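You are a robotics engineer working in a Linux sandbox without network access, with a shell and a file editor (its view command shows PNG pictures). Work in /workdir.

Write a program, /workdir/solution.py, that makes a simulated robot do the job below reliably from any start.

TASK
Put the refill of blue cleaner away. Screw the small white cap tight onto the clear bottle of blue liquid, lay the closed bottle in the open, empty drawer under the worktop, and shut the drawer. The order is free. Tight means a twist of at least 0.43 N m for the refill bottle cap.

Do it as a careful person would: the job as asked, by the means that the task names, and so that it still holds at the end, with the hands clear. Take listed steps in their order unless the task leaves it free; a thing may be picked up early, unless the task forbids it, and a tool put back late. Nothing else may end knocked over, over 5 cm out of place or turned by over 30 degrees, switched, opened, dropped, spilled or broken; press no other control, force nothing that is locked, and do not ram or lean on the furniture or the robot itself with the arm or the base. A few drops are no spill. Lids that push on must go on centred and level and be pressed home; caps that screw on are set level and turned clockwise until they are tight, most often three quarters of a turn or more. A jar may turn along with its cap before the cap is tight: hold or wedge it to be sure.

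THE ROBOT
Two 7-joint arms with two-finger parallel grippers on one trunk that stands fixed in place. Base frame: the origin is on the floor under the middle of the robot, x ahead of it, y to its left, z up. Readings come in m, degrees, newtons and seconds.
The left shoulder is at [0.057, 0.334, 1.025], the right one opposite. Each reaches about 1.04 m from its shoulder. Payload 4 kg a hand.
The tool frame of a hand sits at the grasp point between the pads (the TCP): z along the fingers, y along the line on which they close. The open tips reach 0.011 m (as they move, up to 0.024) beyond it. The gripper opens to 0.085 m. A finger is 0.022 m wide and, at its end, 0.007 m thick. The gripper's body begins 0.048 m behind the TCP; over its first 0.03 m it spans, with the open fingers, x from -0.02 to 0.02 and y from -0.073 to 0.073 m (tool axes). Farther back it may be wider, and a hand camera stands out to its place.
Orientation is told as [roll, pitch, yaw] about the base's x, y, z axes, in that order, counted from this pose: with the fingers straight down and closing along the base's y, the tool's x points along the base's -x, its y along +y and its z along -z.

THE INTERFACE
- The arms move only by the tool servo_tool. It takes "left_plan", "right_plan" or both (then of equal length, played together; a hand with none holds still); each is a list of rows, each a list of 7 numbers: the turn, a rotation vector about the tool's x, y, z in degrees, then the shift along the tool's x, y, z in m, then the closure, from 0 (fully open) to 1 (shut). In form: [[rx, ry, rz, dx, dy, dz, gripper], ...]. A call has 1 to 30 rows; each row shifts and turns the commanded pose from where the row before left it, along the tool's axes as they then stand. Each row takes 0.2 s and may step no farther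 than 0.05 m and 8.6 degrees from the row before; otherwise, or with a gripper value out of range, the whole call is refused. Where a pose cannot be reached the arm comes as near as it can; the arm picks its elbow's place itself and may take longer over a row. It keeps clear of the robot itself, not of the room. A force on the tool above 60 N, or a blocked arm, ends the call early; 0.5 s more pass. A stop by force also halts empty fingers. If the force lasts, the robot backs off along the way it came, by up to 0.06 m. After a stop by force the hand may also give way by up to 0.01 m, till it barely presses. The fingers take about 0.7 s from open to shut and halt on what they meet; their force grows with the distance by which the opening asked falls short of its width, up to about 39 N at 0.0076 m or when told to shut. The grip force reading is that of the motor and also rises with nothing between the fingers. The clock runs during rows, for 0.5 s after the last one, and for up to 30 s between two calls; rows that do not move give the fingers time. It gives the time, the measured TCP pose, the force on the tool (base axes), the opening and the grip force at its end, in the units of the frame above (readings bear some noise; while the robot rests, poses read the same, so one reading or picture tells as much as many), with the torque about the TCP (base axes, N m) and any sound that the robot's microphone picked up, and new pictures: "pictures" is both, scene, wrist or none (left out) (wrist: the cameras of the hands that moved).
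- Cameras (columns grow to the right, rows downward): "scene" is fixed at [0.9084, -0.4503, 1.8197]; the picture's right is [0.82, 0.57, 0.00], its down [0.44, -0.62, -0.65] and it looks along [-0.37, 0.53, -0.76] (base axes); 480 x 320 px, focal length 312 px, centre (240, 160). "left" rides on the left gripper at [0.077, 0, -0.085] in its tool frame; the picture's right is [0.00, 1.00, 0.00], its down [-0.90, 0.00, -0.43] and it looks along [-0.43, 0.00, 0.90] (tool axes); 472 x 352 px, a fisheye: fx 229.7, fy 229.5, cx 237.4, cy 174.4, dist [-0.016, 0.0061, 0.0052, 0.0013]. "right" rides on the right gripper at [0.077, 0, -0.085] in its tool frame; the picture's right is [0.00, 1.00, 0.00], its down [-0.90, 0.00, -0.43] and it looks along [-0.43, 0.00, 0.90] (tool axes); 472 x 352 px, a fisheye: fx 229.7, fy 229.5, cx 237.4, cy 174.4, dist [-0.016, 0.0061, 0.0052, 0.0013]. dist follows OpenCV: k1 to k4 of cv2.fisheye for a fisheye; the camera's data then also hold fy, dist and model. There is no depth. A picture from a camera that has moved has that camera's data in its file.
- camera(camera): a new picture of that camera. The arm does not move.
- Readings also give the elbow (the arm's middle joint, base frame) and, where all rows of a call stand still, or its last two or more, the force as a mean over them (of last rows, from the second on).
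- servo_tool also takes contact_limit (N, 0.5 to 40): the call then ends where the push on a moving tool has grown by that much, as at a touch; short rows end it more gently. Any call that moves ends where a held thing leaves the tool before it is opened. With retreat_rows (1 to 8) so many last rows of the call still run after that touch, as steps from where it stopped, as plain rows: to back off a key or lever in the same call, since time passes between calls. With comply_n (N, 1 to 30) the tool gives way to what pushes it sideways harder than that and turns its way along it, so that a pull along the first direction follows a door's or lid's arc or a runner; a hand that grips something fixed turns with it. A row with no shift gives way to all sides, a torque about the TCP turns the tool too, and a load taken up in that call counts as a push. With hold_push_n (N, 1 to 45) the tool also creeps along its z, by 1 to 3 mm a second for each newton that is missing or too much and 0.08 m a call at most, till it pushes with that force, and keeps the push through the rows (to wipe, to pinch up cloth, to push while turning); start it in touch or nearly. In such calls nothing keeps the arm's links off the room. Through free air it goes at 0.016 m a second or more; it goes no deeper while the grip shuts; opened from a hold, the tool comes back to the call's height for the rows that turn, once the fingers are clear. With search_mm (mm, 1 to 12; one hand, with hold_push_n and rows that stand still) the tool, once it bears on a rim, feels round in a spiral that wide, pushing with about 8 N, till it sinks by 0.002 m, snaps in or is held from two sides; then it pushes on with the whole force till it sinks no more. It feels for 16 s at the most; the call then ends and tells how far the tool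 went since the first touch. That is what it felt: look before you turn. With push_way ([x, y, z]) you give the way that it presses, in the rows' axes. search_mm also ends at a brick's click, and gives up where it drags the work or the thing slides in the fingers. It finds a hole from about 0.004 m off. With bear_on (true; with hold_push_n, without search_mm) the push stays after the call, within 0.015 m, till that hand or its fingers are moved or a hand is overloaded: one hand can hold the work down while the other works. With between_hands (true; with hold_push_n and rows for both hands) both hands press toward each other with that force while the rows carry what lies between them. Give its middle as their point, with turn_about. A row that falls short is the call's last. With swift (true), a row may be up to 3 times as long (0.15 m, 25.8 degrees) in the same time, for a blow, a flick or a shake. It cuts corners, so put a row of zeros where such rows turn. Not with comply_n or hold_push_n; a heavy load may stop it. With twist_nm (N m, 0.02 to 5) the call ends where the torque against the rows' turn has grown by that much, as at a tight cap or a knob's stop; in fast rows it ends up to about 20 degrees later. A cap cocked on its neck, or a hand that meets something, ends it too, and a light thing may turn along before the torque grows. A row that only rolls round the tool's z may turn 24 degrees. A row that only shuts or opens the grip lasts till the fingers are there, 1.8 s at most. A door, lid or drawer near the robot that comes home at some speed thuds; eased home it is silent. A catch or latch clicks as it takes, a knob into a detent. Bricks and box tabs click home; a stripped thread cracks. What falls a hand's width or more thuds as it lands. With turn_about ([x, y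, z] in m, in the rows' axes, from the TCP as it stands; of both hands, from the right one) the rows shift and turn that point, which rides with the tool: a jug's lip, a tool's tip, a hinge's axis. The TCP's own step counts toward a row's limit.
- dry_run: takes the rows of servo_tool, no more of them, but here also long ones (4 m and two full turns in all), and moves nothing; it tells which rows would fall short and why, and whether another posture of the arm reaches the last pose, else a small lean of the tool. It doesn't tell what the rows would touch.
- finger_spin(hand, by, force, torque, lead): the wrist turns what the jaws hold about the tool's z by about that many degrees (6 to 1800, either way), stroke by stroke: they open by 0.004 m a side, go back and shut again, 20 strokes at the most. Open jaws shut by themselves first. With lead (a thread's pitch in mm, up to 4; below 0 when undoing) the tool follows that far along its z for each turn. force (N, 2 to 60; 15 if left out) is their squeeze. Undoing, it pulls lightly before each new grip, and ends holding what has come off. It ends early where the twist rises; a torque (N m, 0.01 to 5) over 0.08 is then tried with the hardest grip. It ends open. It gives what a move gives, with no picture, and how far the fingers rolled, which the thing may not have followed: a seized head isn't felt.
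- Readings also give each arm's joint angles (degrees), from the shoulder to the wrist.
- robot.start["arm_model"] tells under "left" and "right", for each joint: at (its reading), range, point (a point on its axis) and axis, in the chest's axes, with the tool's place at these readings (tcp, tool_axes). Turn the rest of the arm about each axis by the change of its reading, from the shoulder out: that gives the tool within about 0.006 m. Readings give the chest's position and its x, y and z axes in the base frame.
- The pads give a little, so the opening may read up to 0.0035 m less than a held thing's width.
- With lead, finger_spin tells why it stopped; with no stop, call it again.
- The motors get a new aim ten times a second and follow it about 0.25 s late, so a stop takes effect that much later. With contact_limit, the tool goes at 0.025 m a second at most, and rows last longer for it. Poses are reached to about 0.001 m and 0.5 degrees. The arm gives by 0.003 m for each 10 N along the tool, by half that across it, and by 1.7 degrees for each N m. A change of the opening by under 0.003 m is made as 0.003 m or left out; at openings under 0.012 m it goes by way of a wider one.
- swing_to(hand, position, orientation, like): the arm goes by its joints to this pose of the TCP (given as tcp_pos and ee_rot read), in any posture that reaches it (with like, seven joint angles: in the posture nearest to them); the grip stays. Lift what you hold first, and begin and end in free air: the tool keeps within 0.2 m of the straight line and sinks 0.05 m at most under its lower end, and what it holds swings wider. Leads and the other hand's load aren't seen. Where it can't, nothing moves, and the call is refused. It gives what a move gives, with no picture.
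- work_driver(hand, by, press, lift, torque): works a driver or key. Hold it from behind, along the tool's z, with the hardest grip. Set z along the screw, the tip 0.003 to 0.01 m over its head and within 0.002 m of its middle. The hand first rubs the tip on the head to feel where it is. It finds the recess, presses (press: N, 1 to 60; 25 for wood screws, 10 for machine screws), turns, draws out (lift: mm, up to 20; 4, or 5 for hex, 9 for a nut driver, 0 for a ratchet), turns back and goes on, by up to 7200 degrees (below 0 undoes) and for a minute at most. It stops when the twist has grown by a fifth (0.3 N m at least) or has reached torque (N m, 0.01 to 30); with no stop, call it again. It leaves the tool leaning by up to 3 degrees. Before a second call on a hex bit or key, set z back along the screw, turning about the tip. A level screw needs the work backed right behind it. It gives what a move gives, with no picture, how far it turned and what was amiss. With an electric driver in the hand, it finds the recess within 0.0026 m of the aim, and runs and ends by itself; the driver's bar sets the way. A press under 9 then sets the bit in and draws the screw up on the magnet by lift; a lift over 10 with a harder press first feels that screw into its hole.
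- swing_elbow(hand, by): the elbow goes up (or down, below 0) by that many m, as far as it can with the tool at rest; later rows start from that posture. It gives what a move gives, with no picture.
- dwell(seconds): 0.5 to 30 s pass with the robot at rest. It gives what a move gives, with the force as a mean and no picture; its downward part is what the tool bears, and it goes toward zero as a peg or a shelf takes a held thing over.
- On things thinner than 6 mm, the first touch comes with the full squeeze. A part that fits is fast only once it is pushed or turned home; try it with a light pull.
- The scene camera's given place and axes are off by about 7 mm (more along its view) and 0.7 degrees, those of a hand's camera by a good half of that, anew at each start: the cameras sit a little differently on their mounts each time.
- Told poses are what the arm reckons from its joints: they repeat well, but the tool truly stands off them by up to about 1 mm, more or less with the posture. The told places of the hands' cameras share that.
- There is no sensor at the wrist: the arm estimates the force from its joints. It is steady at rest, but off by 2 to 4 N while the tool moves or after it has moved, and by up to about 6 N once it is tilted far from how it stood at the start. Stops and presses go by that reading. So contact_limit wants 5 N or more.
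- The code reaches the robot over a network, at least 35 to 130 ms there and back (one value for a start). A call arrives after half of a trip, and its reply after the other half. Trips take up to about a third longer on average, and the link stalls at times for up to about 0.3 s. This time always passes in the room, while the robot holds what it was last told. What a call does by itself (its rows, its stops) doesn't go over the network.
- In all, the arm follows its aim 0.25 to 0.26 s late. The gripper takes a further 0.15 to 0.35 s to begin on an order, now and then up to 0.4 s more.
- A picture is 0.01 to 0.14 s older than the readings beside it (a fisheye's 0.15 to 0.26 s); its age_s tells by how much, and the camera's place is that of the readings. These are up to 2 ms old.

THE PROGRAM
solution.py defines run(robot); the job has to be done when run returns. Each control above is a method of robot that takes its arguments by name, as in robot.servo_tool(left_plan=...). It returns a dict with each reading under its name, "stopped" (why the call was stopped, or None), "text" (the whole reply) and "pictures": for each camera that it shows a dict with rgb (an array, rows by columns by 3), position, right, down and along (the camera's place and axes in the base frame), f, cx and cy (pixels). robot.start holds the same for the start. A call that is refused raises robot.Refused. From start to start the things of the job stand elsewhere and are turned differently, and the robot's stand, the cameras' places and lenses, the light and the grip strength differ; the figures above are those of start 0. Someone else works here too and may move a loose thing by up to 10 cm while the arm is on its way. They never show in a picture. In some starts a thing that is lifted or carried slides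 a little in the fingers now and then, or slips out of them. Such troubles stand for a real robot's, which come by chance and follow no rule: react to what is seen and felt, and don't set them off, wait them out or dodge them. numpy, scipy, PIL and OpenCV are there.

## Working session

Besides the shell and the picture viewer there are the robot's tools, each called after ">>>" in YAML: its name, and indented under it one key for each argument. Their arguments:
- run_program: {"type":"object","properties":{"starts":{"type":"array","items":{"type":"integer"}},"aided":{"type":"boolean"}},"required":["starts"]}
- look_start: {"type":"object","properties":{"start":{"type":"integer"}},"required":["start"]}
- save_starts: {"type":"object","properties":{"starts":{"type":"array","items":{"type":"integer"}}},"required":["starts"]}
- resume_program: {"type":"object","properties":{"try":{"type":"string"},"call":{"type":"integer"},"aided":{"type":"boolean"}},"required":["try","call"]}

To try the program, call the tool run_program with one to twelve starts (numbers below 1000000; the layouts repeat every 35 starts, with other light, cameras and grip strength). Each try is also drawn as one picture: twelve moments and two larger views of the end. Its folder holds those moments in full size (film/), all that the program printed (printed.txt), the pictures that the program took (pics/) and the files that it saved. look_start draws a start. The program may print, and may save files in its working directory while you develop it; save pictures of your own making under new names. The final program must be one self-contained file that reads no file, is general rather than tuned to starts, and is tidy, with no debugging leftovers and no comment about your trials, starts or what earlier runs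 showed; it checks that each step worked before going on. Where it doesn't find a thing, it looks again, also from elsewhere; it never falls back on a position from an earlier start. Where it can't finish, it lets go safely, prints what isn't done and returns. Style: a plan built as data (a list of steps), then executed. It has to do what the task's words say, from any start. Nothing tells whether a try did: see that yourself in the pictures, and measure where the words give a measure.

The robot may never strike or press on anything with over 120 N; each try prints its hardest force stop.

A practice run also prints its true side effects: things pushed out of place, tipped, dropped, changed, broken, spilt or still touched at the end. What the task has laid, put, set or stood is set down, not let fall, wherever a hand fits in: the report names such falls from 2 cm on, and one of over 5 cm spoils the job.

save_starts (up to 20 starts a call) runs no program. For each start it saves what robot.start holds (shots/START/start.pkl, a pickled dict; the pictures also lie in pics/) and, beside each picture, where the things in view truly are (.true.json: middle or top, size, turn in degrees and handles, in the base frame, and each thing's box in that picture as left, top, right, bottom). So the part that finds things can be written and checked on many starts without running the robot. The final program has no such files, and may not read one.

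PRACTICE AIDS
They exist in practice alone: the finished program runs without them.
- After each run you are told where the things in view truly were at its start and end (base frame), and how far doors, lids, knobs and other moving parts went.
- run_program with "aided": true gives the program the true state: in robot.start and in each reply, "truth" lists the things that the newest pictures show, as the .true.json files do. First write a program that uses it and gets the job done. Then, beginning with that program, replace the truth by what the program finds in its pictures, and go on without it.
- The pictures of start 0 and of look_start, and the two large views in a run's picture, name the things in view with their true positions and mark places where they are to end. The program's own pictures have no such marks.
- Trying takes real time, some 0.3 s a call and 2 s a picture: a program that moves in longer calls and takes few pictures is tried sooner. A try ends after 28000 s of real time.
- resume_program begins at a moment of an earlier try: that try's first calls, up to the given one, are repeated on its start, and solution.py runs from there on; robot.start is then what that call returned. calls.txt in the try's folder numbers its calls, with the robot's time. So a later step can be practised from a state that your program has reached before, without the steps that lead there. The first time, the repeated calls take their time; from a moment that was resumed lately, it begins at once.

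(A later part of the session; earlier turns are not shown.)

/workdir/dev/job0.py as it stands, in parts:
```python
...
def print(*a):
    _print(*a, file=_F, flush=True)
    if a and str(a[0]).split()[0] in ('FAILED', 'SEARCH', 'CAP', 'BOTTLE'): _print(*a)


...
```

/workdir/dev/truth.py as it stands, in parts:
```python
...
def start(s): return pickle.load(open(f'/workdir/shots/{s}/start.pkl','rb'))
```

```bash
cd /workdir; cat runs/018_start50/details.txt | cut -c1-260; echo; grep -n "finge" runs/018_start*/details.txt | cut -c1-330
```

```text
== survey attempt 0
  #1 8s swing left  [530.0, 159.0, 1220.0] w 85.3 F [3.0, -2.0, -2.0] 
FOUND survey/find_edge merit 0.51 [391.0, 485.0] 
FOUND survey/find_drawer merit 0.84 [469.0, -311.0, 0.0] 
  #4 20s swing right  [623.0, -155.0, 1049.0] w 85.3 F [3.0, -1.0, 2.0] 
== take_cap attempt 0
  #6 21s swing left  [530.0, 159.0, 1220.0] w 85.3 F [2.0, -1.0, -3.0] 
FOUND sight_bottle/find_bottle merit 2.17 [863.0, -130.0, 910.0] 
FOUND take_cap/find_cap merit 0.62 [699.0, 116.0, 910.0] 
  #10 31s swing left  [699.0, 116.0, 1180.0] w 85.3 F [2.0, -1.0, -1.0] 
FOUND take_cap/find_cap merit 0.44 [693.0, 111.0, 910.0] 
FOUND sight_bottle/find_bottle merit 2.27 [860.0, -137.0, 910.0] 
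  #14 33s servo left  [693.0, 112.0, 1021.0] w 85.3 F [-0.0, -2.0, -1.0] 
FOUND take_cap/find_cap merit 0.61 [693.0, 111.0, 910.0] 
FOUND sight_bottle/find_bottle merit 1.97 [862.0, -131.0, 910.0] 
  #18 34s servo left  [693.0, 111.0, 970.0] w 85.3 F [0.0, -0.0, 0.0] 
FOUND take_cap/find_cap merit 0.55 [693.0, 111.0, 910.0] 
FOUND sight_bottle/find_bottle merit 1.75 [869.0, -131.0, 910.0] 
  #22 36s servo left  [692.0, 111.0, 969.0] w 66.4 F [-0.0, 0.0, -1.0] 
  #23 38s servo left {'contact_limit': 8} [692.0, 112.0, 936.0] w 66.4 F [1.0, 0.0, -1.0] 
  #24 40s servo left  [693.0, 112.0, 935.0] w 38.4 F [-1.0, 0.0, -1.0] 
  #25 42s servo left  [693.0, 112.0, 1150.0] w 38.4 F [3.0, 1.0, -2.0] 
  #26 45s servo left  [479.0, 311.0, 1179.0] w 38.0 F [2.0, 0.0, -3.0] 
== bring_bottle attempt 0
FOUND sight_bottle/find_bottle merit 1.51 [869.0, -124.0, 910.0] 
  #29 47s servo right  [734.0, -159.0, 1018.0] w 85.3 F [2.0, 0.0, 2.0] 
FOUND grasp_bottle/fit_bottle merit 0.70 [862.0, -133.0, 910.0] 
  #31 48s servo right  [784.0, -152.0, 1017.0] w 85.3 F [0.0, -0.0, 1.0] 
FOUND grasp_bottle/fit_bottle merit 0.71 [863.0, -133.0, 910.0] 
  #33 49s servo right  [805.0, -148.0, 1017.0] w 85.3 F [2.0, -0.0, 1.0] 
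  #34 51s servo right  [864.0, -133.0, 1016.0] w 85.3 F [0.0, 1.0, 4.0] 
  #35 53s servo right  [864.0, -133.0, 1017.0] w 60.8 F [2.0, -1.0, 6.0] 
  #36 54s servo right  [864.0, -133.0, 1036.0] w 60.8 F [2.0, -1.0, -4.0] 
  #37 60s servo right  [597.0, 193.0, 1037.0] w 60.8 F [-1.0, -1.0, -1.0] 
  #38 62s servo right {'contact_limit': 6} [598.0, 192.0, 1024.0] w 60.8 F [-1.0, -1.0, -2.0] {'stopped': "stopped in row 8 (right hand): the force on the tool changed by as much as was asked; the commanded pose now lies on the row's line, as far along as the 
  #39 63s servo right  [598.0, 192.0, 1024.0] w 85.3 F [0.0, -1.0, 2.0] 
  #40 65s servo right  [497.0, 94.0, 1017.0] w 85.3 F [1.0, 0.0, 3.0] 
== hold_bottle attempt 0
FOUND sight_bottle/find_bottle merit 1.67 [601.0, 207.0, 910.0] 
  #43 66s servo right  [501.0, 110.0, 1017.0] w 85.3 F [0.0, -1.0, 3.0] 
FOUND grasp_bottle/fit_bottle merit 0.76 [600.0, 197.0, 910.0] 
  #45 67s servo right  [544.0, 140.0, 1017.0] w 85.3 F [-1.0, -0.0, 2.0] 
FOUND grasp_bottle/fit_bottle merit 0.75 [600.0, 195.0, 910.0] 
  #47 68s servo right  [556.0, 154.0, 1017.0] w 85.3 F [0.0, -1.0, 3.0] 
  #48 70s servo right  [601.0, 196.0, 1017.0] w 85.3 F [-1.0, -2.0, 2.0] 
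  #49 72s servo right  [601.0, 196.0, 1018.0] w 60.8 F [-0.0, -2.0, 5.0] 
== seat_cap attempt 0
  #50 74s servo left  [601.0, 196.0, 1150.0] w 38.0 F [2.0, -2.0, -2.0] 
FOUND held_cap/fit_cap merit 0.65 [603.0, 196.0, 1130.0] 
  #52 76s servo left  [598.0, 196.0, 1129.0] w 38.0 F [1.0, -1.0, -2.0] 
  #53 78s servo left {'contact_limit': 6} [597.0, 196.0, 1120.0] w 38.0 F [1.0, -1.0, 0.0] {'stopped': "stopped in row 6 (left hand): the force on the tool changed by as much as was asked; the commanded pose now lies on the row's line, as far along as the tool
FOUND held_cap/fit_cap merit 0.67 [600.0, 196.0, 1100.0] 
  #55 81s servo left {'search_mm': 7} [600.0, 195.0, 1110.0] w 38.0 F [1.0, -0.0, -2.0] {'stopped': 'stopped in row 3 (left hand): it sank and bears again, or is held from two sides; the commanded pose is now the measured one'}
FOUND held_cap/fit_cap merit 0.64 [602.0, 196.0, 1091.0] 
  #57 82s servo left  [600.0, 196.0, 1110.0] w 60.4 F [0.0, -0.0, -2.0] 
== tighten_cap attempt 0
  #58 83s servo left  [600.0, 196.0, 1110.0] w 60.4 F [0.0, -0.0, -2.0] 
  #59 84s servo left  [601.0, 196.0, 1118.0] w 60.4 F [0.0, -2.0, -2.0] 
FOUND tighten_cap/fit_cap merit 0.70 [600.0, 195.0, 1093.0] 
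  #61 126s finge left {'by': 720} [600.0, 196.0, 1115.0] w 57.6 F [1.0, -0.0, -2.0] {'stopped': 'the twist at the wrist rose to the torque asked for', 'fingers rolled': 342.0, 'strokes': 4}
  #62 127s servo left  [600.0, 196.0, 1115.0] w 38.8 F [1.0, -1.0, -2.0] 
  #63 129s servo left {'contact_limit': 8} [601.0, 196.0, 1119.0] w 38.8 F [1.0, -0.0, -5.0] {'stopped': "stopped in row 6 (left hand): the force on the tool changed by as much as was asked; the commanded pose now lies on the row's line, as far along as the to
  #64 130s servo left  [600.0, 196.0, 1117.0] w 38.8 F [3.0, 1.0, 0.0] 
  #65 132s servo left  [600.0, 196.0, 1116.0] w 69.6 F [2.0, -0.0, 1.0] 
  #66 136s servo left  [600.0, 196.0, 1150.0] w 70.0 F [2.0, 0.0, -2.0] 
  #67 144s swing left  [480.0, 330.0, 1220.0] w 70.0 F [2.0, -1.0, -2.0] 
== lay_bottle attempt 0
  #68 145s servo right  [601.0, 196.0, 1021.0] w 85.3 F [0.0, -1.0, 3.0] 
  #69 147s servo right  [500.0, 98.0, 1017.0] w 85.3 F [1.0, -0.0, 2.0] 
FOUND sight_bottle/find_bottle merit 1.76 [606.0, 201.0, 910.0] 
  #72 148s servo right  [506.0, 104.0, 1017.0] w 85.3 F [1.0, -2.0, 3.0] 
FOUND grasp_bottle/fit_bottle merit 0.70 [602.0, 197.0, 910.0] 
  #74 150s servo right  [544.0, 142.0, 1018.0] w 85.3 F [0.0, -2.0, 2.0] 
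FOUND grasp_bottle/fit_bottle merit 0.69 [602.0, 198.0, 910.0] 
  #76 151s servo right  [558.0, 156.0, 978.0] w 85.3 F [1.0, -0.0, 3.0] 
  #77 153s servo right  [603.0, 199.0, 977.0] w 85.3 F [-0.0, 0.0, 2.0] 
  #78 155s servo right  [603.0, 199.0, 978.0] w 60.4 F [2.0, -1.0, 2.0] 
  #79 156s servo right  [604.0, 198.0, 998.0] w 60.0 F [0.0, -1.0, -4.0] 
  #80 158s servo right  [705.0, 64.0, 998.0] w 60.0 F [1.0, -0.0, -2.0] 
  #81 161s servo right  [646.0, -134.0, 999.0] w 60.0 F [2.0, -0.0, -2.0] 
  #82 163s servo right  [648.0, -133.0, 1010.0] w 60.0 F [2.0, 0.0, -2.0] 
  #83 168s swing right  [585.0, -196.0, 920.0] w 60.0 F [2.0, -0.0, -4.0] 
  #84 171s servo right  [585.0, -195.0, 821.0] w 60.0 F [0.0, 0.0, -4.0] 
  #85 172s servo right  [584.0, -195.0, 688.0] w 60.0 F [1.0, 1.0, -5.0] 
  #86 176s servo right {'contact_limit': 10} [585.0, -195.0, 658.0] w 60.0 F [0.0, -0.0, 0.0] {'stopped': "stopped in row 14 (right hand): the force on the tool changed by as much as was asked; the commanded pose now lies on the row's line, as far along as the
  #87 178s servo right  [584.0, -195.0, 658.0] w 85.3 F [2.0, -0.0, 1.0] 
  #88 179s servo right  [584.0, -195.0, 822.0] w 85.3 F [0.0, -1.0, -0.0] 
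  #90 180s servo right  [585.0, -194.0, 821.0] w 85.3 F [2.0, 1.0, -0.0] 
  #91 183s servo right  [586.0, -197.0, 920.0] w 85.3 F [1.0, 0.0, -0.0] 
  #92 188s swing right  [648.0, -133.0, 1010.0] w 85.3 F [2.0, 0.0, 2.0] 
  #93 190s servo right  [645.0, -134.0, 999.0] w 85.3 F [1.0, -1.0, 2.0] 
== shut_drawer attempt 0
  #94 192s servo right  [611.0, -282.0, 839.0] w 0.0 F [1.0, 0.0, 2.0] 
  #95 194s servo right  [475.0, -417.0, 821.0] w 0.0 F [2.0, 0.0, 1.0] 
  #96 196s servo right  [475.0, -416.0, 699.0] w 0.0 F [0.0, -0.0, 1.0] 
  #97 213s servo right {'contact_limit': 25} [759.0, -137.0, 699.0] w 0.0 F [-2.0, -2.0, 2.0] 
  #98 218s servo right {'contact_limit': 15} [796.0, -101.0, 703.0] w 0.0 F [-1.0, -1.0, 3.0] {'stopped': "stopped in row 21 (right hand): the force on the tool changed by as much as was asked; the commanded pose now lies on the row's line, as far along as the
  #99 219s servo right  [725.0, -171.0, 703.0] w 0.0 F [1.0, -0.0, 3.0] 
  #100 221s servo right  [647.0, -248.0, 850.0] w 85.3 F [-0.0, -0.0, 2.0] 
END yaw 200 cam [-1.0, 2.8, 2.8] [-1.5, 3.8, 0.8] cpu 7

runs/018_start42/details.txt:60:  #61 123s finge left {'by': 720} [597.0, 188.0, 1116.0] w 57.7 F [-2.0, 1.0, 2.0] {'stopped': 'the twist at the wrist rose to the torque asked for', 'fingers rolled': 351.0, 'strokes': 4}
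runs/018_start46/details.txt:70:  #69 135s finge left {'by': 720} [599.0, 194.0, 1116.0] w 58.1 F [-0.0, -0.0, 1.0] {'stopped': 'the twist at the wrist rose to the torque asked for', 'fingers rolled': 322.0, 'strokes': 4}
runs/018_start47/details.txt:60:  #61 120s finge left {'by': 720} [600.0, 198.0, 1116.0] w 57.8 F [-2.0, 1.0, -2.0] {'stopped': 'the twist at the wrist rose to the torque asked for', 'fingers rolled': 351.0, 'strokes': 4}
runs/018_start48/details.txt:47:  #48 100s finge left {'by': 720} [532.0, 222.0, 1116.0] w 58.0 F [-2.0, 0.0, -1.0] {'stopped': 'the twist at the wrist rose to the torque asked for', 'fingers rolled': 345.0, 'strokes': 5}
runs/018_start50/details.txt:60:  #61 126s finge left {'by': 720} [600.0, 196.0, 1115.0] w 57.6 F [1.0, -0.0, -2.0] {'stopped': 'the twist at the wrist rose to the torque asked for', 'fingers rolled': 342.0, 'strokes': 4}
runs/018_start51/details.txt:59:  #60 125s finge left {'by': 720} [607.0, 238.0, 1116.0] w 56.8 F [0.0, 1.0, 1.0] {'stopped': 'the twist at the wrist rose to the torque asked for', 'fingers rolled': 341.0, 'strokes': 4}
runs/018_start52/details.txt:59:  #60 126s finge left {'by': 720} [611.0, 243.0, 1116.0] w 58.1 F [0.0, 1.0, -0.0] {'stopped': 'the twist at the wrist rose to the torque asked for', 'fingers rolled': 322.0, 'strokes': 4}
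runs/018_start54/details.txt:60:  #61 122s finge left {'by': 720} [598.0, 190.0, 1117.0] w 57.8 F [0.0, -0.0, 1.0] {'stopped': 'the twist at the wrist rose to the torque asked for', 'fingers rolled': 336.0, 'strokes': 4}
runs/018_start77/details.txt:108:  #108 175s finge left {'by': 720} [595.0, 184.0, 1116.0] w 58.0 F [0.0, 0.0, -0.0] {'stopped': 'the twist at the wrist rose to the torque asked for', 'fingers rolled': 336.0, 'strokes': 4}
```

```bash
cd /workdir; cat solution.py; ls runs/019_start50 runs/018_start50; cat runs/019_start50/printed.txt | head -60; sed -n 55,70p runs/018_start50/calls.txt | cut -c1-300
```

```text
import numpy as np
def run(robot):
    print(robot.start['text'][:1500])
    def go(rows,**k):
        r=robot.servo_tool(left_plan=rows,**k); return r
    r=go([[0,0,0,0,0,0,1.0]])
    f=lambda r:(r['left_ee_rot'][2],np.round(r['left_torque'],3).tolist(),np.round(r['right_torque'],3).tolist(),r['left_ft_force'],r['left_width'],r['left_finger_force'],r['right_finger_force'],r.get('heard'),[t.get('turned',t.get('turn')) for t in r.get('truth',[]) if 'refill' in t['name']])
    print(*f(r))
    for i in range(14):
        r=go([[0,0,3,0,0,0,1.0],[0,0,0,0,0,0,1.0],[0,0,0,0,0,0,1.0]],pictures='scene'); print(*f(r))
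        if abs(r['left_torque'][2])>0.9: break
    print([t for t in r['truth'] if 'refill' in t['name']])
runs/018_start50:
calls.txt
data.pkl
details.txt
film
film.png
pics
printed.txt
solution.py

runs/019_start50:
calls.txt
film
film.png
pics
printed.txt
solution.py
time_s: 125.7
left_tcp_pos: [0.6005, 0.1958, 1.1154]
left_ee_rot: [-0.2, 0.0, 84.5]
left_ft_force: [1.0, -0.5, -1.5]
left_mean force: [1.18, -0.46, -1.37]
left_torque: [0.15, 0.07, -0.17]
left_width: 0.0576
left_finger_force: 0.1
left_joint angles: [11.6, 36.2, -5.8, 43.1, 3.5, 100.7, 79.9]
left_elbow: [0.3041, 0.285, 1.3649]
right_tcp_pos: [0.6, 0.1955, 1.0172]
right_ee_rot: [3.2, 89.7, -132.6]
right_ft_force: [0.3, -0.1, 2.5]
right_mean force: [0.71, -1.05, 2.66]
right_torque: [-0.52, -0.05, 0.17]
right_width: 0.0608
right_finger_force: 29.5
right_joint angles: [38.1, 48.8, -9.0, 107.0, 0.1, -65.2, 6.8]
right_elbow: [0.3119, -0.139, 1.302]
chest position: [-0.0, 0.0, 1.0248]
chest axes: [[1.0, 0.0, 0.0], [0.0, 1.0, 0.0], [0.0, 0.0, 1.0]]
fingers rolled: 342.0
strokes: 4
stopped: the twist at the wrist rose to the torque asked for
84.5 [0.17, 0.05, -0.21] [-0.54, -0.02, 0.15] [0.9, -0.8, -1.9] 0.0388 30.2 29.4 None [None, None]
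82.9 [0.17, -0.08, 0.39] [-0.55, 0.11, -0.59] [0.6, -1.5, -1.7] 0.0388 29.7 29.2 None [None, None]
79.5 [-0.17, 0.13, 0.44] [-0.53, -0.02, -0.56] [1.0, -0.4, -1.0] 0.0384 29.1 29.9 None [None, None]
76.9 [-0.15, -0.06, 0.64] [-0.51, 0.1, -0.68] [0.6, 1.6, -1.5] 0.0384 28.2 29.8 None [None, None]
73.9 [0.24, 0.26, 0.64] [-0.57, 0.04, -0.76] [2.4, -1.2, -1.3] 0.0384 28.4 29.8 None [None, None]
71.1 [0.24, 0.03, 0.55] [-0.5, 0.0, -0.8] [1.2, -2.2, -1.8] 0.0384 28.7 29.4 None [None, None]
68.3 [0.11, -0.03, 0.56] [-0.46, 0.01, -0.68] [-0.2, -0.6, -2.0] 0.0384 28.4 29.4 None [None, None]
65.3 [0.02, 0.12, 0.83] [-0.55, -0.02, -0.92] [3.1, -0.9, -1.4] 0.0388 28.9 29.7 None [None, None]
62.1 [0.17, 0.1, 0.82] [-0.48, -0.15, -0.87] [3.8, -1.6, -1.8] 0.0388 29.5 29.3 None [None, None]
59.0 [-0.06, -0.06, 0.72] [-0.48, -0.09, -0.87] [0.7, -1.5, -1.4] 0.0388 30.0 29.5 None [None, None]
56.2 [-0.09, -0.15, 0.67] [-0.52, -0.11, -0.68] [2.7, -0.2, -0.4] 0.0388 29.6 30.0 None [None, None]
52.6 [0.16, -0.04, 0.52] [-0.39, -0.12, -0.59] [1.2, 0.8, -0.1] 0.0388 29.3 29.1 None [None, None]
49.8 [0.06, 0.15, 0.74] [-0.28, -0.32, -0.81] [3.6, -0.8, -0.5] 0.0388 29.2 29.8 None [None, None]
47.0 [0.22, 0.22, 0.7] [-0.35, -0.26, -0.71] [3.0, -2.6, -1.4] 0.0388 29.3 29.6 None [None, None]
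43.8 [0.17, -0.12, 0.72] [-0.39, -0.25, -0.61] [3.0, -1.5, -0.2] 0.0388 28.7 30.0 None [None, None]
[{'name': 'refill bottle', 'centre': [0.6, 0.196, 1.006], 'size': [0.074, 0.072, 0.192], 'yaw': 17.0, 'tilt': 0, 'foot_top_z': [0.91, 1.102]}, {'name': 'refill bottle cap', 'centre': [0.6, 0.196, 1.098], 'size': [0.039, 0.039, 0.016], 'yaw': 44.0, 'tilt': 0, 'foot_top_z': [1.089, 1.106]}]
55 81.1 s servo_tool
56 81.2 s camera
57 82.5 s servo_tool
58 83.4 s servo_tool
59 84.4 s servo_tool
60 84.6 s camera
61 125.7 s finger_spin
62 127.4 s servo_tool
63 129.3 s servo_tool
64 130.3 s servo_tool
65 131.7 s servo_tool
66 135.7 s servo_tool
67 143.6 s swing_to
68 145.3 s servo_tool
69 147.1 s servo_tool
70 147.2 s camera
```

```bash
cd /workdir; cat > solution.py <<'E'
def run(robot):
    r=robot.camera(camera='scene')
    print([t for t in r['truth'] if 'refill' in t['name']])
E
```

```text
(no output)
```

>>> resume_program:
  try: "018_start50"
  call: 61
  aided: true

```text
start 50: the program ran to its end; ended at 126 s after 1 calls; force stops 0; side effects: refill bottle is still touched; picture: runs/020_start50/film.png
truly, at the start (base frame, m): refill bottle middle [0.863, -0.132, 1.006], turned -14.0 degrees; second sink unit drawer inside top [0.669, -0.116, 0.622], turned -45.0 degrees; second sink unit drawer middle [0.623, -0.162, 0.643], slid to 0.4 (shut 0.0, open 0.475)
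truly, at the end (base frame, m): refill bottle middle [0.601, 0.197, 1.006], turned 18.0 degrees; second sink unit drawer inside top [0.669, -0.116, 0.622], turned -45.0 degrees; second sink unit drawer middle [0.623, -0.162, 0.643], slid to 0.4 (shut 0.0, open 0.475); refill bottle cap middle [0.601, 0.197, 1.098], turned 52.0 degrees; tea mug middle [0.501, 0.387, 0.957], turned -125.0 degrees; nail brush middle [0.798, 0.288, 0.927], turned 25.0 degrees; soap pump middle [0.578, 0.551, 1.045], slid to -0.0 (shut 0.0, open 0.013); top sink unit drawer middle [0.906, 0.121, 0.788], slid to 0.0 (shut 0.0, open 0.475); funnel middle [0.883, 0.5, 0.972], turned -45.0 degrees
truly, parts that move: second sink unit drawer slides from 0 (shut) to 475 (open) mm: 400 at the start, 400 to 400 on the way, 400 at the end; soap pump slides from 0 (shut) to 13 (open) mm: -0 at the start, -0 to -0 on the way, -0 at the end; top sink unit drawer slides from 0 (shut) to 475 (open) mm: 0 at the start, 0 to 0 on the way, 0 at the end
[{'name': 'refill bottle', 'centre': [0.601, 0.197, 1.006], 'size': [0.074, 0.072, 0.192], 'yaw': 18.0, 'tilt': 0, 'foot_top_z': [0.91, 1.102]}, {'name': 'refill bottle cap', 'centre': [0.601, 0.197, 1.098], 'size': [0.039, 0.039, 0.016], 'yaw': 52.0, 'tilt': 0, 'foot_top_z': [1.09, 1.106]}]
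```

>>> resume_program:
  try: "018_start50"
  call: 67
  aided: true

```text
start 50: the program ran to its end; ended at 144 s after 1 calls; force stops 0; side effects: refill bottle is still touched; picture: runs/021_start50/film.png
truly, at the start (base frame, m): refill bottle middle [0.863, -0.132, 1.006], turned -14.0 degrees; second sink unit drawer inside top [0.669, -0.116, 0.622], turned -45.0 degrees; second sink unit drawer middle [0.623, -0.162, 0.643], slid to 0.4 (shut 0.0, open 0.475)
truly, at the end (base frame, m): refill bottle middle [0.601, 0.197, 1.009], turned 18.0 degrees; second sink unit drawer inside top [0.669, -0.116, 0.622], turned -45.0 degrees; second sink unit drawer middle [0.623, -0.162, 0.643], slid to 0.4 (shut 0.0, open 0.475); refill bottle cap middle [0.601, 0.197, 1.101], turned 52.0 degrees; tea mug middle [0.501, 0.387, 0.957], turned -125.0 degrees; nail brush middle [0.798, 0.288, 0.927], turned 25.0 degrees; soap pump middle [0.578, 0.551, 1.045], slid to -0.0 (shut 0.0, open 0.013); top sink unit drawer middle [0.906, 0.121, 0.788], slid to 0.0 (shut 0.0, open 0.475); funnel middle [0.883, 0.5, 0.972], turned -45.0 degrees
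truly, parts that move: second sink unit drawer slides from 0 (shut) to 475 (open) mm: 400 at the start, 400 to 400 on the way, 400 at the end; soap pump slides from 0 (shut) to 13 (open) mm: -0 at the start, -0 to -0 on the way, -0 at the end; top sink unit drawer slides from 0 (shut) to 475 (open) mm: 0 at the start, 0 to 0 on the way, 0 at the end
[{'name': 'refill bottle', 'centre': [0.601, 0.197, 1.009], 'size': [0.074, 0.072, 0.192], 'yaw': 18.0, 'tilt': 0, 'foot_top_z': [0.913, 1.105]}, {'name': 'refill bottle cap', 'centre': [0.601, 0.197, 1.101], 'size': [0.039, 0.039, 0.016], 'yaw': 52.0, 'tilt': 0, 'foot_top_z': [1.093, 1.109]}]
```

>>> resume_program:
  try: "018_start50"
  call: 90
  aided: true

```text
start 50: the program ran to its end; ended at 180 s after 1 calls; force stops 0; side effects: none; picture: runs/022_start50/film.png
truly, at the start (base frame, m): refill bottle middle [0.863, -0.132, 1.006], turned -14.0 degrees; second sink unit drawer inside top [0.669, -0.116, 0.622], turned -45.0 degrees; second sink unit drawer middle [0.623, -0.162, 0.643], slid to 0.4 (shut 0.0, open 0.475)
truly, at the end (base frame, m): refill bottle middle [0.591, -0.177, 0.658], turned -45.0 degrees; second sink unit drawer inside top [0.669, -0.116, 0.622], turned -45.0 degrees; second sink unit drawer middle [0.623, -0.162, 0.643], slid to 0.4 (shut 0.0, open 0.475); refill bottle cap middle [0.656, -0.112, 0.658], turned -44.0 degrees; tea mug middle [0.501, 0.387, 0.957], turned -125.0 degrees; soap pump middle [0.578, 0.551, 1.045], slid to -0.0 (shut 0.0, open 0.013); nail brush middle [0.798, 0.288, 0.927], turned 25.0 degrees
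truly, parts that move: second sink unit drawer slides from 0 (shut) to 475 (open) mm: 400 at the start, 400 to 400 on the way, 400 at the end; soap pump slides from 0 (shut) to 13 (open) mm: -0 at the start, -0 to -0 on the way, -0 at the end; top sink unit drawer slides from 0 (shut) to 475 (open) mm: 0 at the start, 0 to 0 on the way, 0 at the end
[{'name': 'refill bottle', 'centre': [0.591, -0.177, 0.658], 'size': [0.074, 0.072, 0.192], 'yaw': -45.0, 'tilt': 90, 'foot_top_z': [0.606, 0.71]}, {'name': 'refill bottle cap', 'centre': [0.656, -0.112, 0.658], 'size': [0.039, 0.039, 0.016], 'yaw': -44.0, 'tilt': 90, 'foot_top_z': [0.637, 0.679]}]
```

>>> resume_program:
  try: "018_start50"
  call: 96
  aided: true

```text
start 50: the program ran to its end; ended at 197 s after 1 calls; force stops 0; side effects: none; picture: runs/023_start50/film.png
truly, at the start (base frame, m): refill bottle middle [0.863, -0.132, 1.006], turned -14.0 degrees; second sink unit drawer inside top [0.669, -0.116, 0.622], turned -45.0 degrees; second sink unit drawer middle [0.623, -0.162, 0.643], slid to 0.4 (shut 0.0, open 0.475)
truly, at the end (base frame, m): refill bottle middle [0.591, -0.177, 0.658], turned -45.0 degrees; second sink unit drawer inside top [0.669, -0.116, 0.622], turned -45.0 degrees; second sink unit drawer middle [0.623, -0.162, 0.643], slid to 0.4 (shut 0.0, open 0.475); tea mug middle [0.501, 0.387, 0.957], turned -125.0 degrees; soap pump middle [0.578, 0.551, 1.045], slid to -0.0 (shut 0.0, open 0.013); refill bottle cap middle [0.656, -0.112, 0.658], turned -44.0 degrees; nail brush middle [0.798, 0.288, 0.927], turned 25.0 degrees
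truly, parts that move: second sink unit drawer slides from 0 (shut) to 475 (open) mm: 400 at the start, 400 to 400 on the way, 400 at the end; soap pump slides from 0 (shut) to 13 (open) mm: -0 at the start, -0 to -0 on the way, -0 at the end; top sink unit drawer slides from 0 (shut) to 475 (open) mm: 0 at the start, 0 to 0 on the way, 0 at the end
[{'name': 'refill bottle', 'centre': [0.591, -0.177, 0.658], 'size': [0.074, 0.072, 0.192], 'yaw': -45.0, 'tilt': 90, 'foot_top_z': [0.606, 0.71]}, {'name': 'refill bottle cap', 'centre': [0.656, -0.112, 0.658], 'size': [0.039, 0.039, 0.016], 'yaw': -44.0, 'tilt': 90, 'foot_top_z': [0.637, 0.679]}]
```

>>> resume_program:
  try: "018_start50"
  call: 100
  aided: true

```text
start 50: the program ran to its end; ended at 222 s after 1 calls; force stops 0; side effects: something was spilt; picture: runs/024_start50/film.png
truly, at the start (base frame, m): refill bottle middle [0.863, -0.132, 1.006], turned -14.0 degrees; second sink unit drawer inside top [0.669, -0.116, 0.622], turned -45.0 degrees; second sink unit drawer middle [0.623, -0.162, 0.643], slid to 0.4 (shut 0.0, open 0.475)
truly, at the end (base frame, m): refill bottle middle [0.874, 0.106, 0.658], turned -45.0 degrees; second sink unit drawer middle [0.906, 0.121, 0.643], slid to 0.0 (shut 0.0, open 0.475); tea mug middle [0.501, 0.387, 0.957], turned -125.0 degrees; soap pump middle [0.578, 0.551, 1.045], slid to -0.0 (shut 0.0, open 0.013); nail brush middle [0.798, 0.288, 0.927], turned 25.0 degrees
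truly, parts that move: second sink unit drawer slides from 0 (shut) to 475 (open) mm: 400 at the start, -0 to 400 on the way, 0 at the end; soap pump slides from 0 (shut) to 13 (open) mm: -0 at the start, -0 to -0 on the way, -0 at the end; top sink unit drawer slides from 0 (shut) to 475 (open) mm: 0 at the start, 0 to 0 on the way, 0 at the end; third sink unit drawer slides from 0 (shut) to 475 (open) mm: 0 at the start, 0 to 0 on the way, 0 at the end
[{'name': 'refill bottle', 'centre': [0.874, 0.106, 0.658], 'size': [0.074, 0.072, 0.192], 'yaw': -45.0, 'tilt': 90, 'foot_top_z': [0.606, 0.71]}]
```

View /workdir/runs/018_start50/film.png

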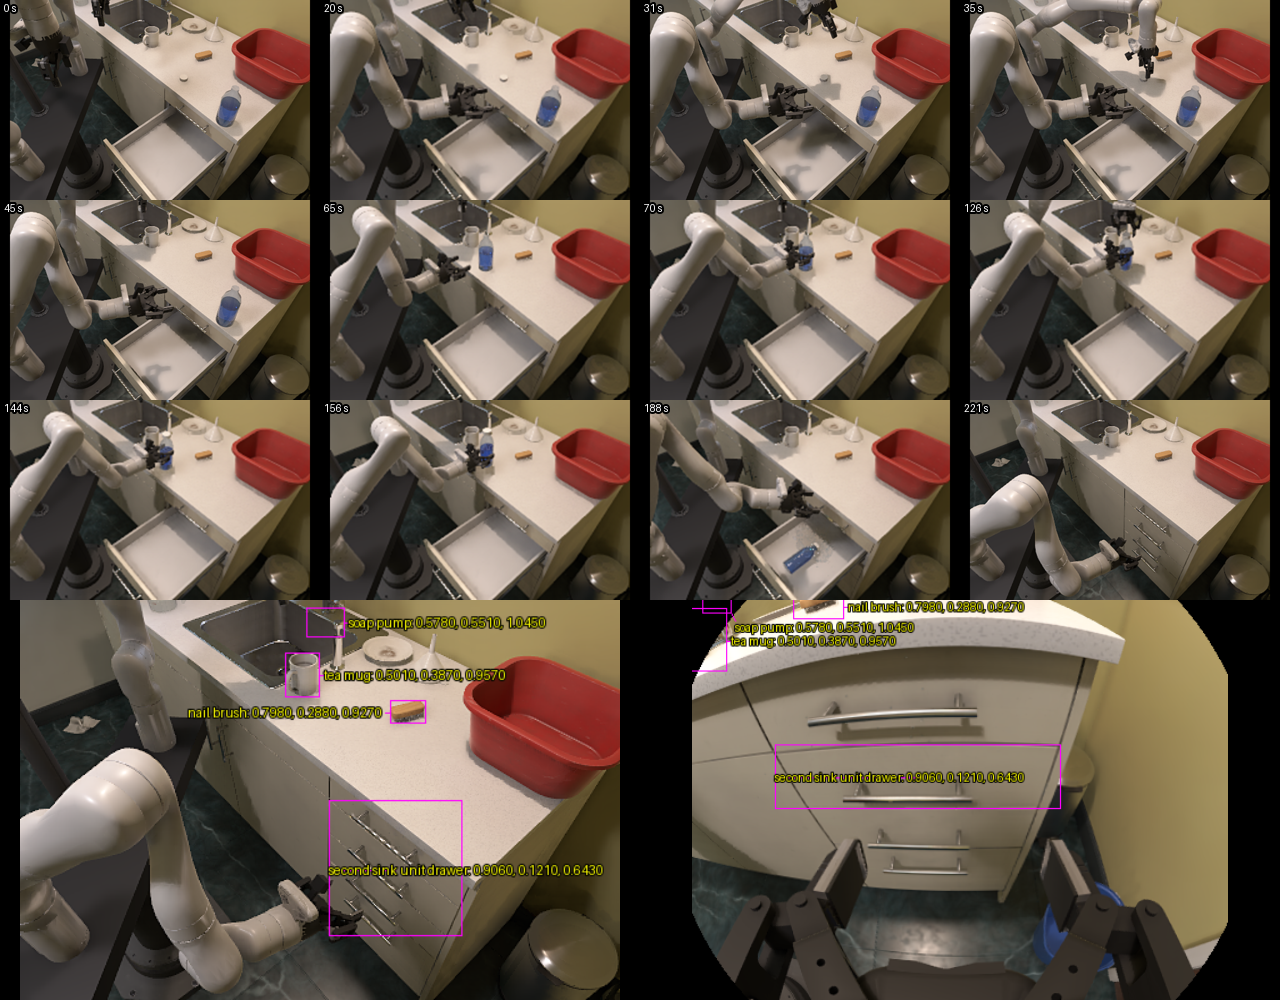

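```bash
cd /workdir; cat > solution.py <<'E'
import numpy as np
def run(robot):
    def yaw():
        r=robot.camera(camera='scene'); T={t['name']:t for t in r['truth']}
        return T['refill bottle']['yaw'],T['refill bottle cap']['yaw'],T['refill bottle cap']['centre'][2]
    f=lambda r:(r['time_s'],r['left_ee_rot'][2],r['left_torque'][2],r['right_torque'][2],r['left_width'],r['left_finger_force'],r.get('heard'),r.get('stopped'),r.get('fingers rolled'),r.get('strokes'))
    print(yaw())
    for tq in (0.6,0.8,1.0,1.5,3.0):
        r=robot.finger_spin(hand='left',by=120,force=20,torque=tq,lead=3); print(tq,*f(r),yaw())
E
```

```text
(no output)
```

>>> resume_program:
  try: "018_start50"
  call: 61
  aided: true

```text
start 50: the program ran to its end; ended at 225 s after 11 calls; force stops 0; side effects: refill bottle is still touched; picture: runs/025_start50/film.png
truly, at the start (base frame, m): refill bottle middle [0.863, -0.132, 1.006], turned -14.0 degrees; second sink unit drawer inside top [0.669, -0.116, 0.622], turned -45.0 degrees; second sink unit drawer middle [0.623, -0.162, 0.643], slid to 0.4 (shut 0.0, open 0.475)
truly, at the end (base frame, m): refill bottle middle [0.6, 0.196, 1.006], turned 17.0 degrees; second sink unit drawer inside top [0.669, -0.116, 0.622], turned -45.0 degrees; second sink unit drawer middle [0.623, -0.162, 0.643], slid to 0.4 (shut 0.0, open 0.475); refill bottle cap middle [0.6, 0.196, 1.098], turned 45.0 degrees; tea mug middle [0.501, 0.387, 0.957], turned -125.0 degrees; nail brush middle [0.798, 0.288, 0.927], turned 25.0 degrees; soap pump middle [0.578, 0.551, 1.045], slid to -0.0 (shut 0.0, open 0.013); top sink unit drawer middle [0.906, 0.121, 0.788], slid to 0.0 (shut 0.0, open 0.475);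 funnel middle [0.883, 0.5, 0.972], turned -45.0 degrees
truly, parts that move: second sink unit drawer slides from 0 (shut) to 475 (open) mm: 400 at the start, 400 to 400 on the way, 400 at the end; soap pump slides from 0 (shut) to 13 (open) mm: -0 at the start, -0 to -0 on the way, -0 at the end; top sink unit drawer slides from 0 (shut) to 475 (open) mm: 0 at the start, 0 to 0 on the way, 0 at the end
(18.0, 52.0, 1.098)
0.6 138.1 78.5 -0.13 0.02 0.0576 0.0 None the twist at the wrist rose to the torque asked for 2.0 2 (18.0, 52.0, 1.098)
0.8 151.0 68.4 -0.04 0.37 0.0576 0.0 None the twist at the wrist rose to the torque asked for 2.0 2 (18.0, 46.0, 1.097)
1.0 177.9 14.0 0.15 0.05 0.0576 0.1 None the twist at the wrist rose to the torque asked for 106.0 3 (18.0, 46.0, 1.097)
1.5 202.6 15.7 -0.02 0.02 0.0576 0.0 None None 120.0 2 (18.0, 45.0, 1.098)
3.0 225.3 17.2 0.06 0.1 0.0576 0.1 None None 120.0 2 (17.0, 45.0, 1.098)
```

>>> resume_program:
  try: "018_start54"
  call: 61
  aided: true

```text
start 54: the program ran to its end; ended at 205 s after 11 calls; force stops 0; side effects: refill bottle is still touched; picture: runs/026_start54/film.png
truly, at the start (base frame, m): refill bottle middle [0.716, 0.032, 1.006], turned 120.0 degrees; second sink unit drawer inside top [0.669, -0.116, 0.622], turned -45.0 degrees; second sink unit drawer middle [0.623, -0.162, 0.643], slid to 0.4 (shut 0.0, open 0.475); refill bottle cap middle [0.598, 0.146, 0.918], turned 45.0 degrees; tea mug middle [0.501, 0.387, 0.957], turned -125.0 degrees
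truly, at the end (base frame, m): refill bottle middle [0.6, 0.192, 1.006], turned 120.0 degrees; second sink unit drawer inside top [0.669, -0.116, 0.622], turned -45.0 degrees; second sink unit drawer middle [0.623, -0.162, 0.643], slid to 0.4 (shut 0.0, open 0.475); refill bottle cap middle [0.6, 0.191, 1.098], turned 30.0 degrees; nail brush middle [0.703, 0.321, 0.927], turned 25.0 degrees; tea mug middle [0.501, 0.387, 0.957], turned -125.0 degrees; soap pump middle [0.578, 0.551, 1.045], slid to -0.0 (shut 0.0, open 0.013); top sink unit drawer middle [0.906, 0.121, 0.788], slid to 0.0 (shut 0.0, open 0.475); washing up bowl middle [1.014, 0.194, 0.985], turned -45.0 degrees; funnel middle [0.883, 0.5, 0.972], turned -45.0 degrees
truly, parts that move: second sink unit drawer slides from 0 (shut) to 475 (open) mm: 400 at the start, 400 to 400 on the way, 400 at the end; soap pump slides from 0 (shut) to 13 (open) mm: -0 at the start, -0 to -0 on the way, -0 at the end; top sink unit drawer slides from 0 (shut) to 475 (open) mm: 0 at the start, 0 to 0 on the way, 0 at the end
(136.0, 46.0, 1.097)
0.6 134.5 97.3 0.1 0.53 0.0578 0.0 None the twist at the wrist rose to the torque asked for 2.0 2 (136.0, 46.0, 1.098)
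0.8 147.1 92.0 -0.01 0.35 0.0578 0.1 None the twist at the wrist rose to the torque asked for 1.0 2 (129.0, 40.0, 1.098)
1.0 159.8 79.1 0.0 0.57 0.0578 0.1 None the twist at the wrist rose to the torque asked for 2.0 2 (121.0, 31.0, 1.098)
1.5 180.0 16.6 0.07 0.58 0.0581 0.0 None None 120.0 3 (120.0, 30.0, 1.098)
3.0 205.3 18.4 0.02 0.77 0.0578 0.1 None None 120.0 2 (120.0, 30.0, 1.098)
```

```bash
cd /workdir; cat > solution.py <<'E'
import numpy as np
def run(robot):
    def yaw(r):
        T={t['name']:t for t in r['truth']}
        return T['refill bottle']['yaw'],T['refill bottle cap']['yaw']
    y=robot.start['left_ee_rot'][2]
    f=lambda r:('lag %.1f'%((r['left_ee_rot'][2]-y+180)%360-180),r['left_torque'][2],r['right_torque'][2],r['right_ee_rot'],r['left_finger_force'],r['right_finger_force'],r.get('heard'),yaw(r))
    for c,n,d in ((0.32,4,3),(1.0,1,0),(1.0,10,2),(0.32,1,0),(0.32,4,3)):
        print('closure',c)
        for i in range(n):
            r=robot.servo_tool(left_plan=[[0,0,d,0,0,0,c]]+([[0,0,0,0,0,0,c]]*2 if d else []),pictures='scene'); y-=d; print(*f(r))
E
```

```text
(no output)
```

>>> resume_program:
  try: "018_start50"
  call: 61
  aided: true

```text
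start 50: the program ran to its end; ended at 151 s after 20 calls; force stops 0; side effects: refill bottle is still touched; picture: runs/027_start50/film.png
truly, at the start (base frame, m): refill bottle middle [0.863, -0.132, 1.006], turned -14.0 degrees; second sink unit drawer inside top [0.669, -0.116, 0.622], turned -45.0 degrees; second sink unit drawer middle [0.623, -0.162, 0.643], slid to 0.4 (shut 0.0, open 0.475)
truly, at the end (base frame, m): refill bottle middle [0.6, 0.197, 1.006], turned 18.0 degrees; second sink unit drawer inside top [0.669, -0.116, 0.622], turned -45.0 degrees; second sink unit drawer middle [0.623, -0.162, 0.643], slid to 0.4 (shut 0.0, open 0.475); refill bottle cap middle [0.601, 0.197, 1.098], turned 46.0 degrees; tea mug middle [0.501, 0.387, 0.957], turned -125.0 degrees; nail brush middle [0.798, 0.288, 0.927], turned 25.0 degrees; soap pump middle [0.578, 0.551, 1.045], slid to -0.0 (shut 0.0, open 0.013); top sink unit drawer middle [0.906, 0.121, 0.788], slid to 0.0 (shut 0.0, open 0.475); funnel middle [0.883, 0.5, 0.972], turned -45.0 degrees
truly, parts that move: second sink unit drawer slides from 0 (shut) to 475 (open) mm: 400 at the start, 400 to 400 on the way, 400 at the end; soap pump slides from 0 (shut) to 13 (open) mm: -0 at the start, -0 to -0 on the way, -0 at the end; top sink unit drawer slides from 0 (shut) to 475 (open) mm: 0 at the start, 0 to 0 on the way, 0 at the end
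closure 0.32
lag 0.2 0.04 0.15 [1.4, 89.7, -134.5] 0.0 29.4 None (18.0, 52.0)
lag 0.3 -0.08 0.16 [0.7, 89.7, -135.2] 0.0 29.9 None (18.0, 52.0)
lag 0.1 -0.14 0.15 [0.5, 89.7, -135.3] 0.0 29.3 None (18.0, 52.0)
lag 0.3 -0.04 0.15 [0.8, 89.7, -135.0] 0.1 29.5 None (18.0, 52.0)
closure 1.0
lag 0.3 -0.05 0.14 [1.0, 89.7, -134.9] 30.0 29.6 None (18.0, 52.0)
closure 1.0
lag 1.0 0.35 -0.3 [6.3, 89.7, -130.5] 29.7 29.2 None (17.0, 51.0)
lag 1.3 0.61 -0.6 [1.0, 89.7, -136.2] 29.9 29.9 None (17.0, 49.0)
lag 1.6 0.54 -0.63 [5.3, 89.7, -131.9] 30.5 29.7 None (17.0, 47.0)
lag 1.3 0.62 -0.61 [5.5, 89.7, -131.6] 29.8 29.7 None (17.0, 46.0)
lag 1.3 0.61 -0.81 [23.5, 89.7, -113.7] 29.9 29.8 None (17.0, 44.0)
lag 1.9 0.71 -0.74 [25.7, 89.7, -111.7] 29.9 29.1 None (17.0, 44.0)
lag 1.5 0.67 -0.62 [14.4, 89.8, -122.8] 30.2 29.5 None (17.0, 44.0)
lag 1.5 0.75 -0.87 [16.0, 89.8, -121.3] 29.8 29.4 None (17.0, 44.0)
lag 1.4 0.8 -0.75 [6.1, 89.8, -131.2] 29.8 29.5 None (17.0, 44.0)
lag 1.4 0.81 -0.78 [4.7, 89.7, -132.5] 30.1 29.9 None (17.0, 44.0)
closure 0.32
lag -0.1 0.04 0.42 [-1.7, 89.7, -137.5] 0.1 29.7 None (18.0, 46.0)
closure 0.32
lag 0.2 0.0 0.42 [-7.0, 89.7, -142.8] 0.0 29.2 None (18.0, 46.0)
lag 0.1 -0.16 0.41 [-8.9, 89.7, -144.8] 0.0 30.4 None (18.0, 46.0)
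lag 0.3 -0.2 0.38 [-9.2, 89.7, -145.1] 0.1 30.0 None (18.0, 46.0)
lag 0.1 -0.18 0.39 [-8.5, 89.7, -144.4] 0.1 29.7 None (18.0, 46.0)
```

>>> resume_program:
  try: "018_start54"
  call: 61
  aided: true

```text
start 54: the program ran to its end; ended at 146 s after 20 calls; force stops 0; side effects: refill bottle is still touched; picture: runs/028_start54/film.png
truly, at the start (base frame, m): refill bottle middle [0.716, 0.032, 1.006], turned 120.0 degrees; second sink unit drawer inside top [0.669, -0.116, 0.622], turned -45.0 degrees; second sink unit drawer middle [0.623, -0.162, 0.643], slid to 0.4 (shut 0.0, open 0.475); refill bottle cap middle [0.598, 0.146, 0.918], turned 45.0 degrees; tea mug middle [0.501, 0.387, 0.957], turned -125.0 degrees
truly, at the end (base frame, m): refill bottle middle [0.6, 0.191, 1.006], turned 121.0 degrees; second sink unit drawer inside top [0.669, -0.116, 0.622], turned -45.0 degrees; second sink unit drawer middle [0.623, -0.162, 0.643], slid to 0.4 (shut 0.0, open 0.475); refill bottle cap middle [0.6, 0.191, 1.098], turned 31.0 degrees; nail brush middle [0.703, 0.321, 0.927], turned 25.0 degrees; tea mug middle [0.501, 0.387, 0.957], turned -125.0 degrees; soap pump middle [0.578, 0.551, 1.045], slid to -0.0 (shut 0.0, open 0.013); top sink unit drawer middle [0.906, 0.121, 0.788], slid to 0.0 (shut 0.0, open 0.475); washing up bowl middle [1.014, 0.194, 0.985], turned -45.0 degrees; funnel middle [0.883, 0.5, 0.972], turned -45.0 degrees
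truly, parts that move: second sink unit drawer slides from 0 (shut) to 475 (open) mm: 400 at the start, 400 to 400 on the way, 400 at the end; soap pump slides from 0 (shut) to 13 (open) mm: -0 at the start, -0 to -0 on the way, -0 at the end; top sink unit drawer slides from 0 (shut) to 475 (open) mm: 0 at the start, 0 to 0 on the way, 0 at the end
closure 0.32
lag -0.2 0.05 0.51 [-25.4, 89.9, -161.3] 0.0 40.5 None (136.0, 46.0)
lag 0.1 0.07 0.52 [-25.3, 89.9, -161.2] 0.1 40.2 None (136.0, 46.0)
lag 0.0 0.0 0.5 [-25.5, 89.9, -161.4] 0.0 41.3 None (136.0, 46.0)
lag -0.1 0.02 0.51 [-25.5, 89.9, -161.4] 0.1 40.1 None (136.0, 46.0)
closure 1.0
lag 0.0 -0.03 0.49 [-28.6, 89.9, -164.5] 40.3 40.4 None (136.0, 46.0)
closure 1.0
lag 0.9 0.46 0.08 [-42.5, 89.8, -179.3] 40.7 40.4 None (135.0, 45.0)
lag 1.7 0.99 -0.39 [-25.6, 89.9, -163.1] 39.9 40.4 None (134.0, 44.0)
lag 1.8 1.06 -0.44 [15.3, 89.6, -122.3] 40.5 40.4 None (133.0, 42.0)
lag 1.7 1.02 -0.27 [29.9, 89.8, -107.6] 40.7 40.3 None (131.0, 40.0)
lag 1.5 0.92 -0.18 [21.9, 89.7, -115.4] 40.6 40.4 None (128.0, 38.0)
lag 1.2 0.72 -0.01 [20.4, 89.7, -116.6] 40.5 39.6 None (126.0, 36.0)
lag 1.1 0.4 0.18 [21.6, 89.7, -115.2] 40.4 39.0 None (124.0, 34.0)
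lag 1.4 0.68 0.06 [17.4, 89.6, -119.7] 41.0 38.2 None (122.0, 32.0)
lag 1.7 0.8 -0.22 [31.0, 89.7, -106.3] 41.0 36.7 None (121.0, 30.0)
lag 2.0 1.22 -0.42 [19.8, 89.6, -117.9] 40.1 36.5 None (119.0, 29.0)
closure 0.32
lag 0.0 0.09 0.55 [-54.4, 89.6, 169.7] 0.1 36.4 None (121.0, 31.0)
closure 0.32
lag 0.0 0.05 0.52 [-54.5, 89.6, 169.6] 0.1 36.2 None (121.0, 31.0)
lag 0.2 0.05 0.53 [-53.3, 89.7, 170.8] 0.1 36.6 None (121.0, 31.0)
lag 0.2 0.03 0.53 [-52.7, 89.7, 171.3] 0.0 36.2 None (121.0, 31.0)
lag -0.1 0.02 0.53 [-53.7, 89.7, 170.3] 0.1 36.2 None (121.0, 31.0)
```

```bash
cd /workdir; cat > dev/leak.py <<'E'
import numpy as np
def run(robot):
    def yaw():
        r=robot.camera(camera='scene'); T={t['name']:t for t in r['truth']}
        return T['refill bottle']['yaw'],T['refill bottle cap']['yaw']
    print(yaw())
    if DEG:
        robot.servo_tool(left_plan=[[0,0,0,0,0,0,1.0]])
        r=robot.servo_tool(left_plan=[[0,0,DEG/10,0,0,0,1.0]]*10); print(r['left_torque'],r['right_torque'])
        robot.servo_tool(left_plan=[[0,0,0,0,0,0,0.2]])
    print(yaw())
    robot.servo_tool(left_plan=[[0,0,0,0,0,-0.02,0.2]]*8)
    robot.servo_tool(right_plan=[[0,0,0,0.01,0,0,1.0]]*4)
    robot.servo_tool(right_plan=[[0,0,4.5,0,0,0,1.0]]*20)
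    for i in range(3): robot.dwell(seconds=30); r=robot.camera(camera='scene')
    print([t for t in r['truth'] if 'refill' in t['name']])
E
(cat dev/leak.py; echo DEG=0) > solution.py
```

```text
(no output)
```

>>> resume_program:
  try: "018_start50"
  call: 61
  aided: true

```text
start 50: the program ran to its end; ended at 226 s after 11 calls; force stops 0; side effects: refill bottle is still touched; picture: runs/029_start50/film.png
truly, at the start (base frame, m): refill bottle middle [0.863, -0.132, 1.006], turned -14.0 degrees; second sink unit drawer inside top [0.669, -0.116, 0.622], turned -45.0 degrees; second sink unit drawer middle [0.623, -0.162, 0.643], slid to 0.4 (shut 0.0, open 0.475)
truly, at the end (base frame, m): refill bottle middle [0.593, 0.205, 1.058], turned 44.0 degrees; second sink unit drawer inside top [0.669, -0.116, 0.622], turned -45.0 degrees; second sink unit drawer middle [0.623, -0.162, 0.643], slid to 0.4 (shut 0.0, open 0.475); refill bottle cap middle [0.657, 0.139, 1.058], turned 44.0 degrees; tea mug middle [0.501, 0.387, 0.957], turned -125.0 degrees; nail brush middle [0.798, 0.288, 0.927], turned 25.0 degrees; soap pump middle [0.578, 0.551, 1.045], slid to -0.0 (shut 0.0, open 0.013); top sink unit drawer middle [0.906, 0.121, 0.788], slid to 0.0 (shut 0.0, open 0.475); funnel middle [0.883, 0.5, 0.972], turned -45.0 degrees
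truly, parts that move: second sink unit drawer slides from 0 (shut) to 475 (open) mm: 400 at the start, 400 to 400 on the way, 400 at the end; soap pump slides from 0 (shut) to 13 (open) mm: -0 at the start, -0 to -0 on the way, -0 at the end; top sink unit drawer slides from 0 (shut) to 475 (open) mm: 0 at the start, 0 to 0 on the way, 0 at the end
(18.0, 52.0)
(18.0, 52.0)
[{'name': 'refill bottle', 'centre': [0.593, 0.205, 1.058], 'size': [0.074, 0.072, 0.192], 'yaw': 44.0, 'tilt': 90, 'foot_top_z': [1.009, 1.107]}, {'name': 'refill bottle cap', 'centre': [0.657, 0.139, 1.058], 'size': [0.039, 0.039, 0.016], 'yaw': 44.0, 'tilt': 90, 'foot_top_z': [1.036, 1.08]}]
```

```bash
cd /workdir; (cat dev/leak.py; echo DEG=3.5) > solution.py
```

```text
(no output)
```

>>> resume_program:
  try: "018_start50"
  call: 61
  aided: true

```text
start 50: the program ran to its end; ended at 231 s after 14 calls; force stops 0; side effects: spilled 11 ml or g; refill bottle is still touched; something was spilt; picture: runs/030_start50/film.png
truly, at the start (base frame, m): refill bottle middle [0.863, -0.132, 1.006], turned -14.0 degrees; second sink unit drawer inside top [0.669, -0.116, 0.622], turned -45.0 degrees; second sink unit drawer middle [0.623, -0.162, 0.643], slid to 0.4 (shut 0.0, open 0.475)
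truly, at the end (base frame, m): refill bottle middle [0.593, 0.205, 1.057], turned 44.0 degrees; second sink unit drawer inside top [0.669, -0.116, 0.622], turned -45.0 degrees; second sink unit drawer middle [0.623, -0.162, 0.643], slid to 0.4 (shut 0.0, open 0.475); refill bottle cap middle [0.656, 0.14, 1.057], turned 44.0 degrees; tea mug middle [0.501, 0.387, 0.957], turned -125.0 degrees; nail brush middle [0.798, 0.288, 0.927], turned 25.0 degrees; soap pump middle [0.578, 0.551, 1.045], slid to -0.0 (shut 0.0, open 0.013); top sink unit drawer middle [0.906, 0.121, 0.788], slid to 0.0 (shut 0.0, open 0.475); funnel middle [0.883, 0.5, 0.972], turned -45.0 degrees
truly, parts that move: second sink unit drawer slides from 0 (shut) to 475 (open) mm: 400 at the start, 400 to 400 on the way, 400 at the end; soap pump slides from 0 (shut) to 13 (open) mm: -0 at the start, -0 to -0 on the way, -0 at the end; top sink unit drawer slides from 0 (shut) to 475 (open) mm: 0 at the start, 0 to 0 on the way, 0 at the end
(18.0, 52.0)
[0.05, -0.09, 0.46] [-0.54, 0.04, -0.45]
(18.0, 52.0)
[{'name': 'refill bottle', 'centre': [0.593, 0.205, 1.057], 'size': [0.074, 0.072, 0.192], 'yaw': 44.0, 'tilt': 90, 'foot_top_z': [1.008, 1.106]}, {'name': 'refill bottle cap', 'centre': [0.656, 0.14, 1.057], 'size': [0.039, 0.039, 0.016], 'yaw': 44.0, 'tilt': 90, 'foot_top_z': [1.036, 1.079]}]
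```

```bash
cd /workdir; (cat dev/leak.py; echo DEG=20) > solution.py
```

```text
(no output)
```

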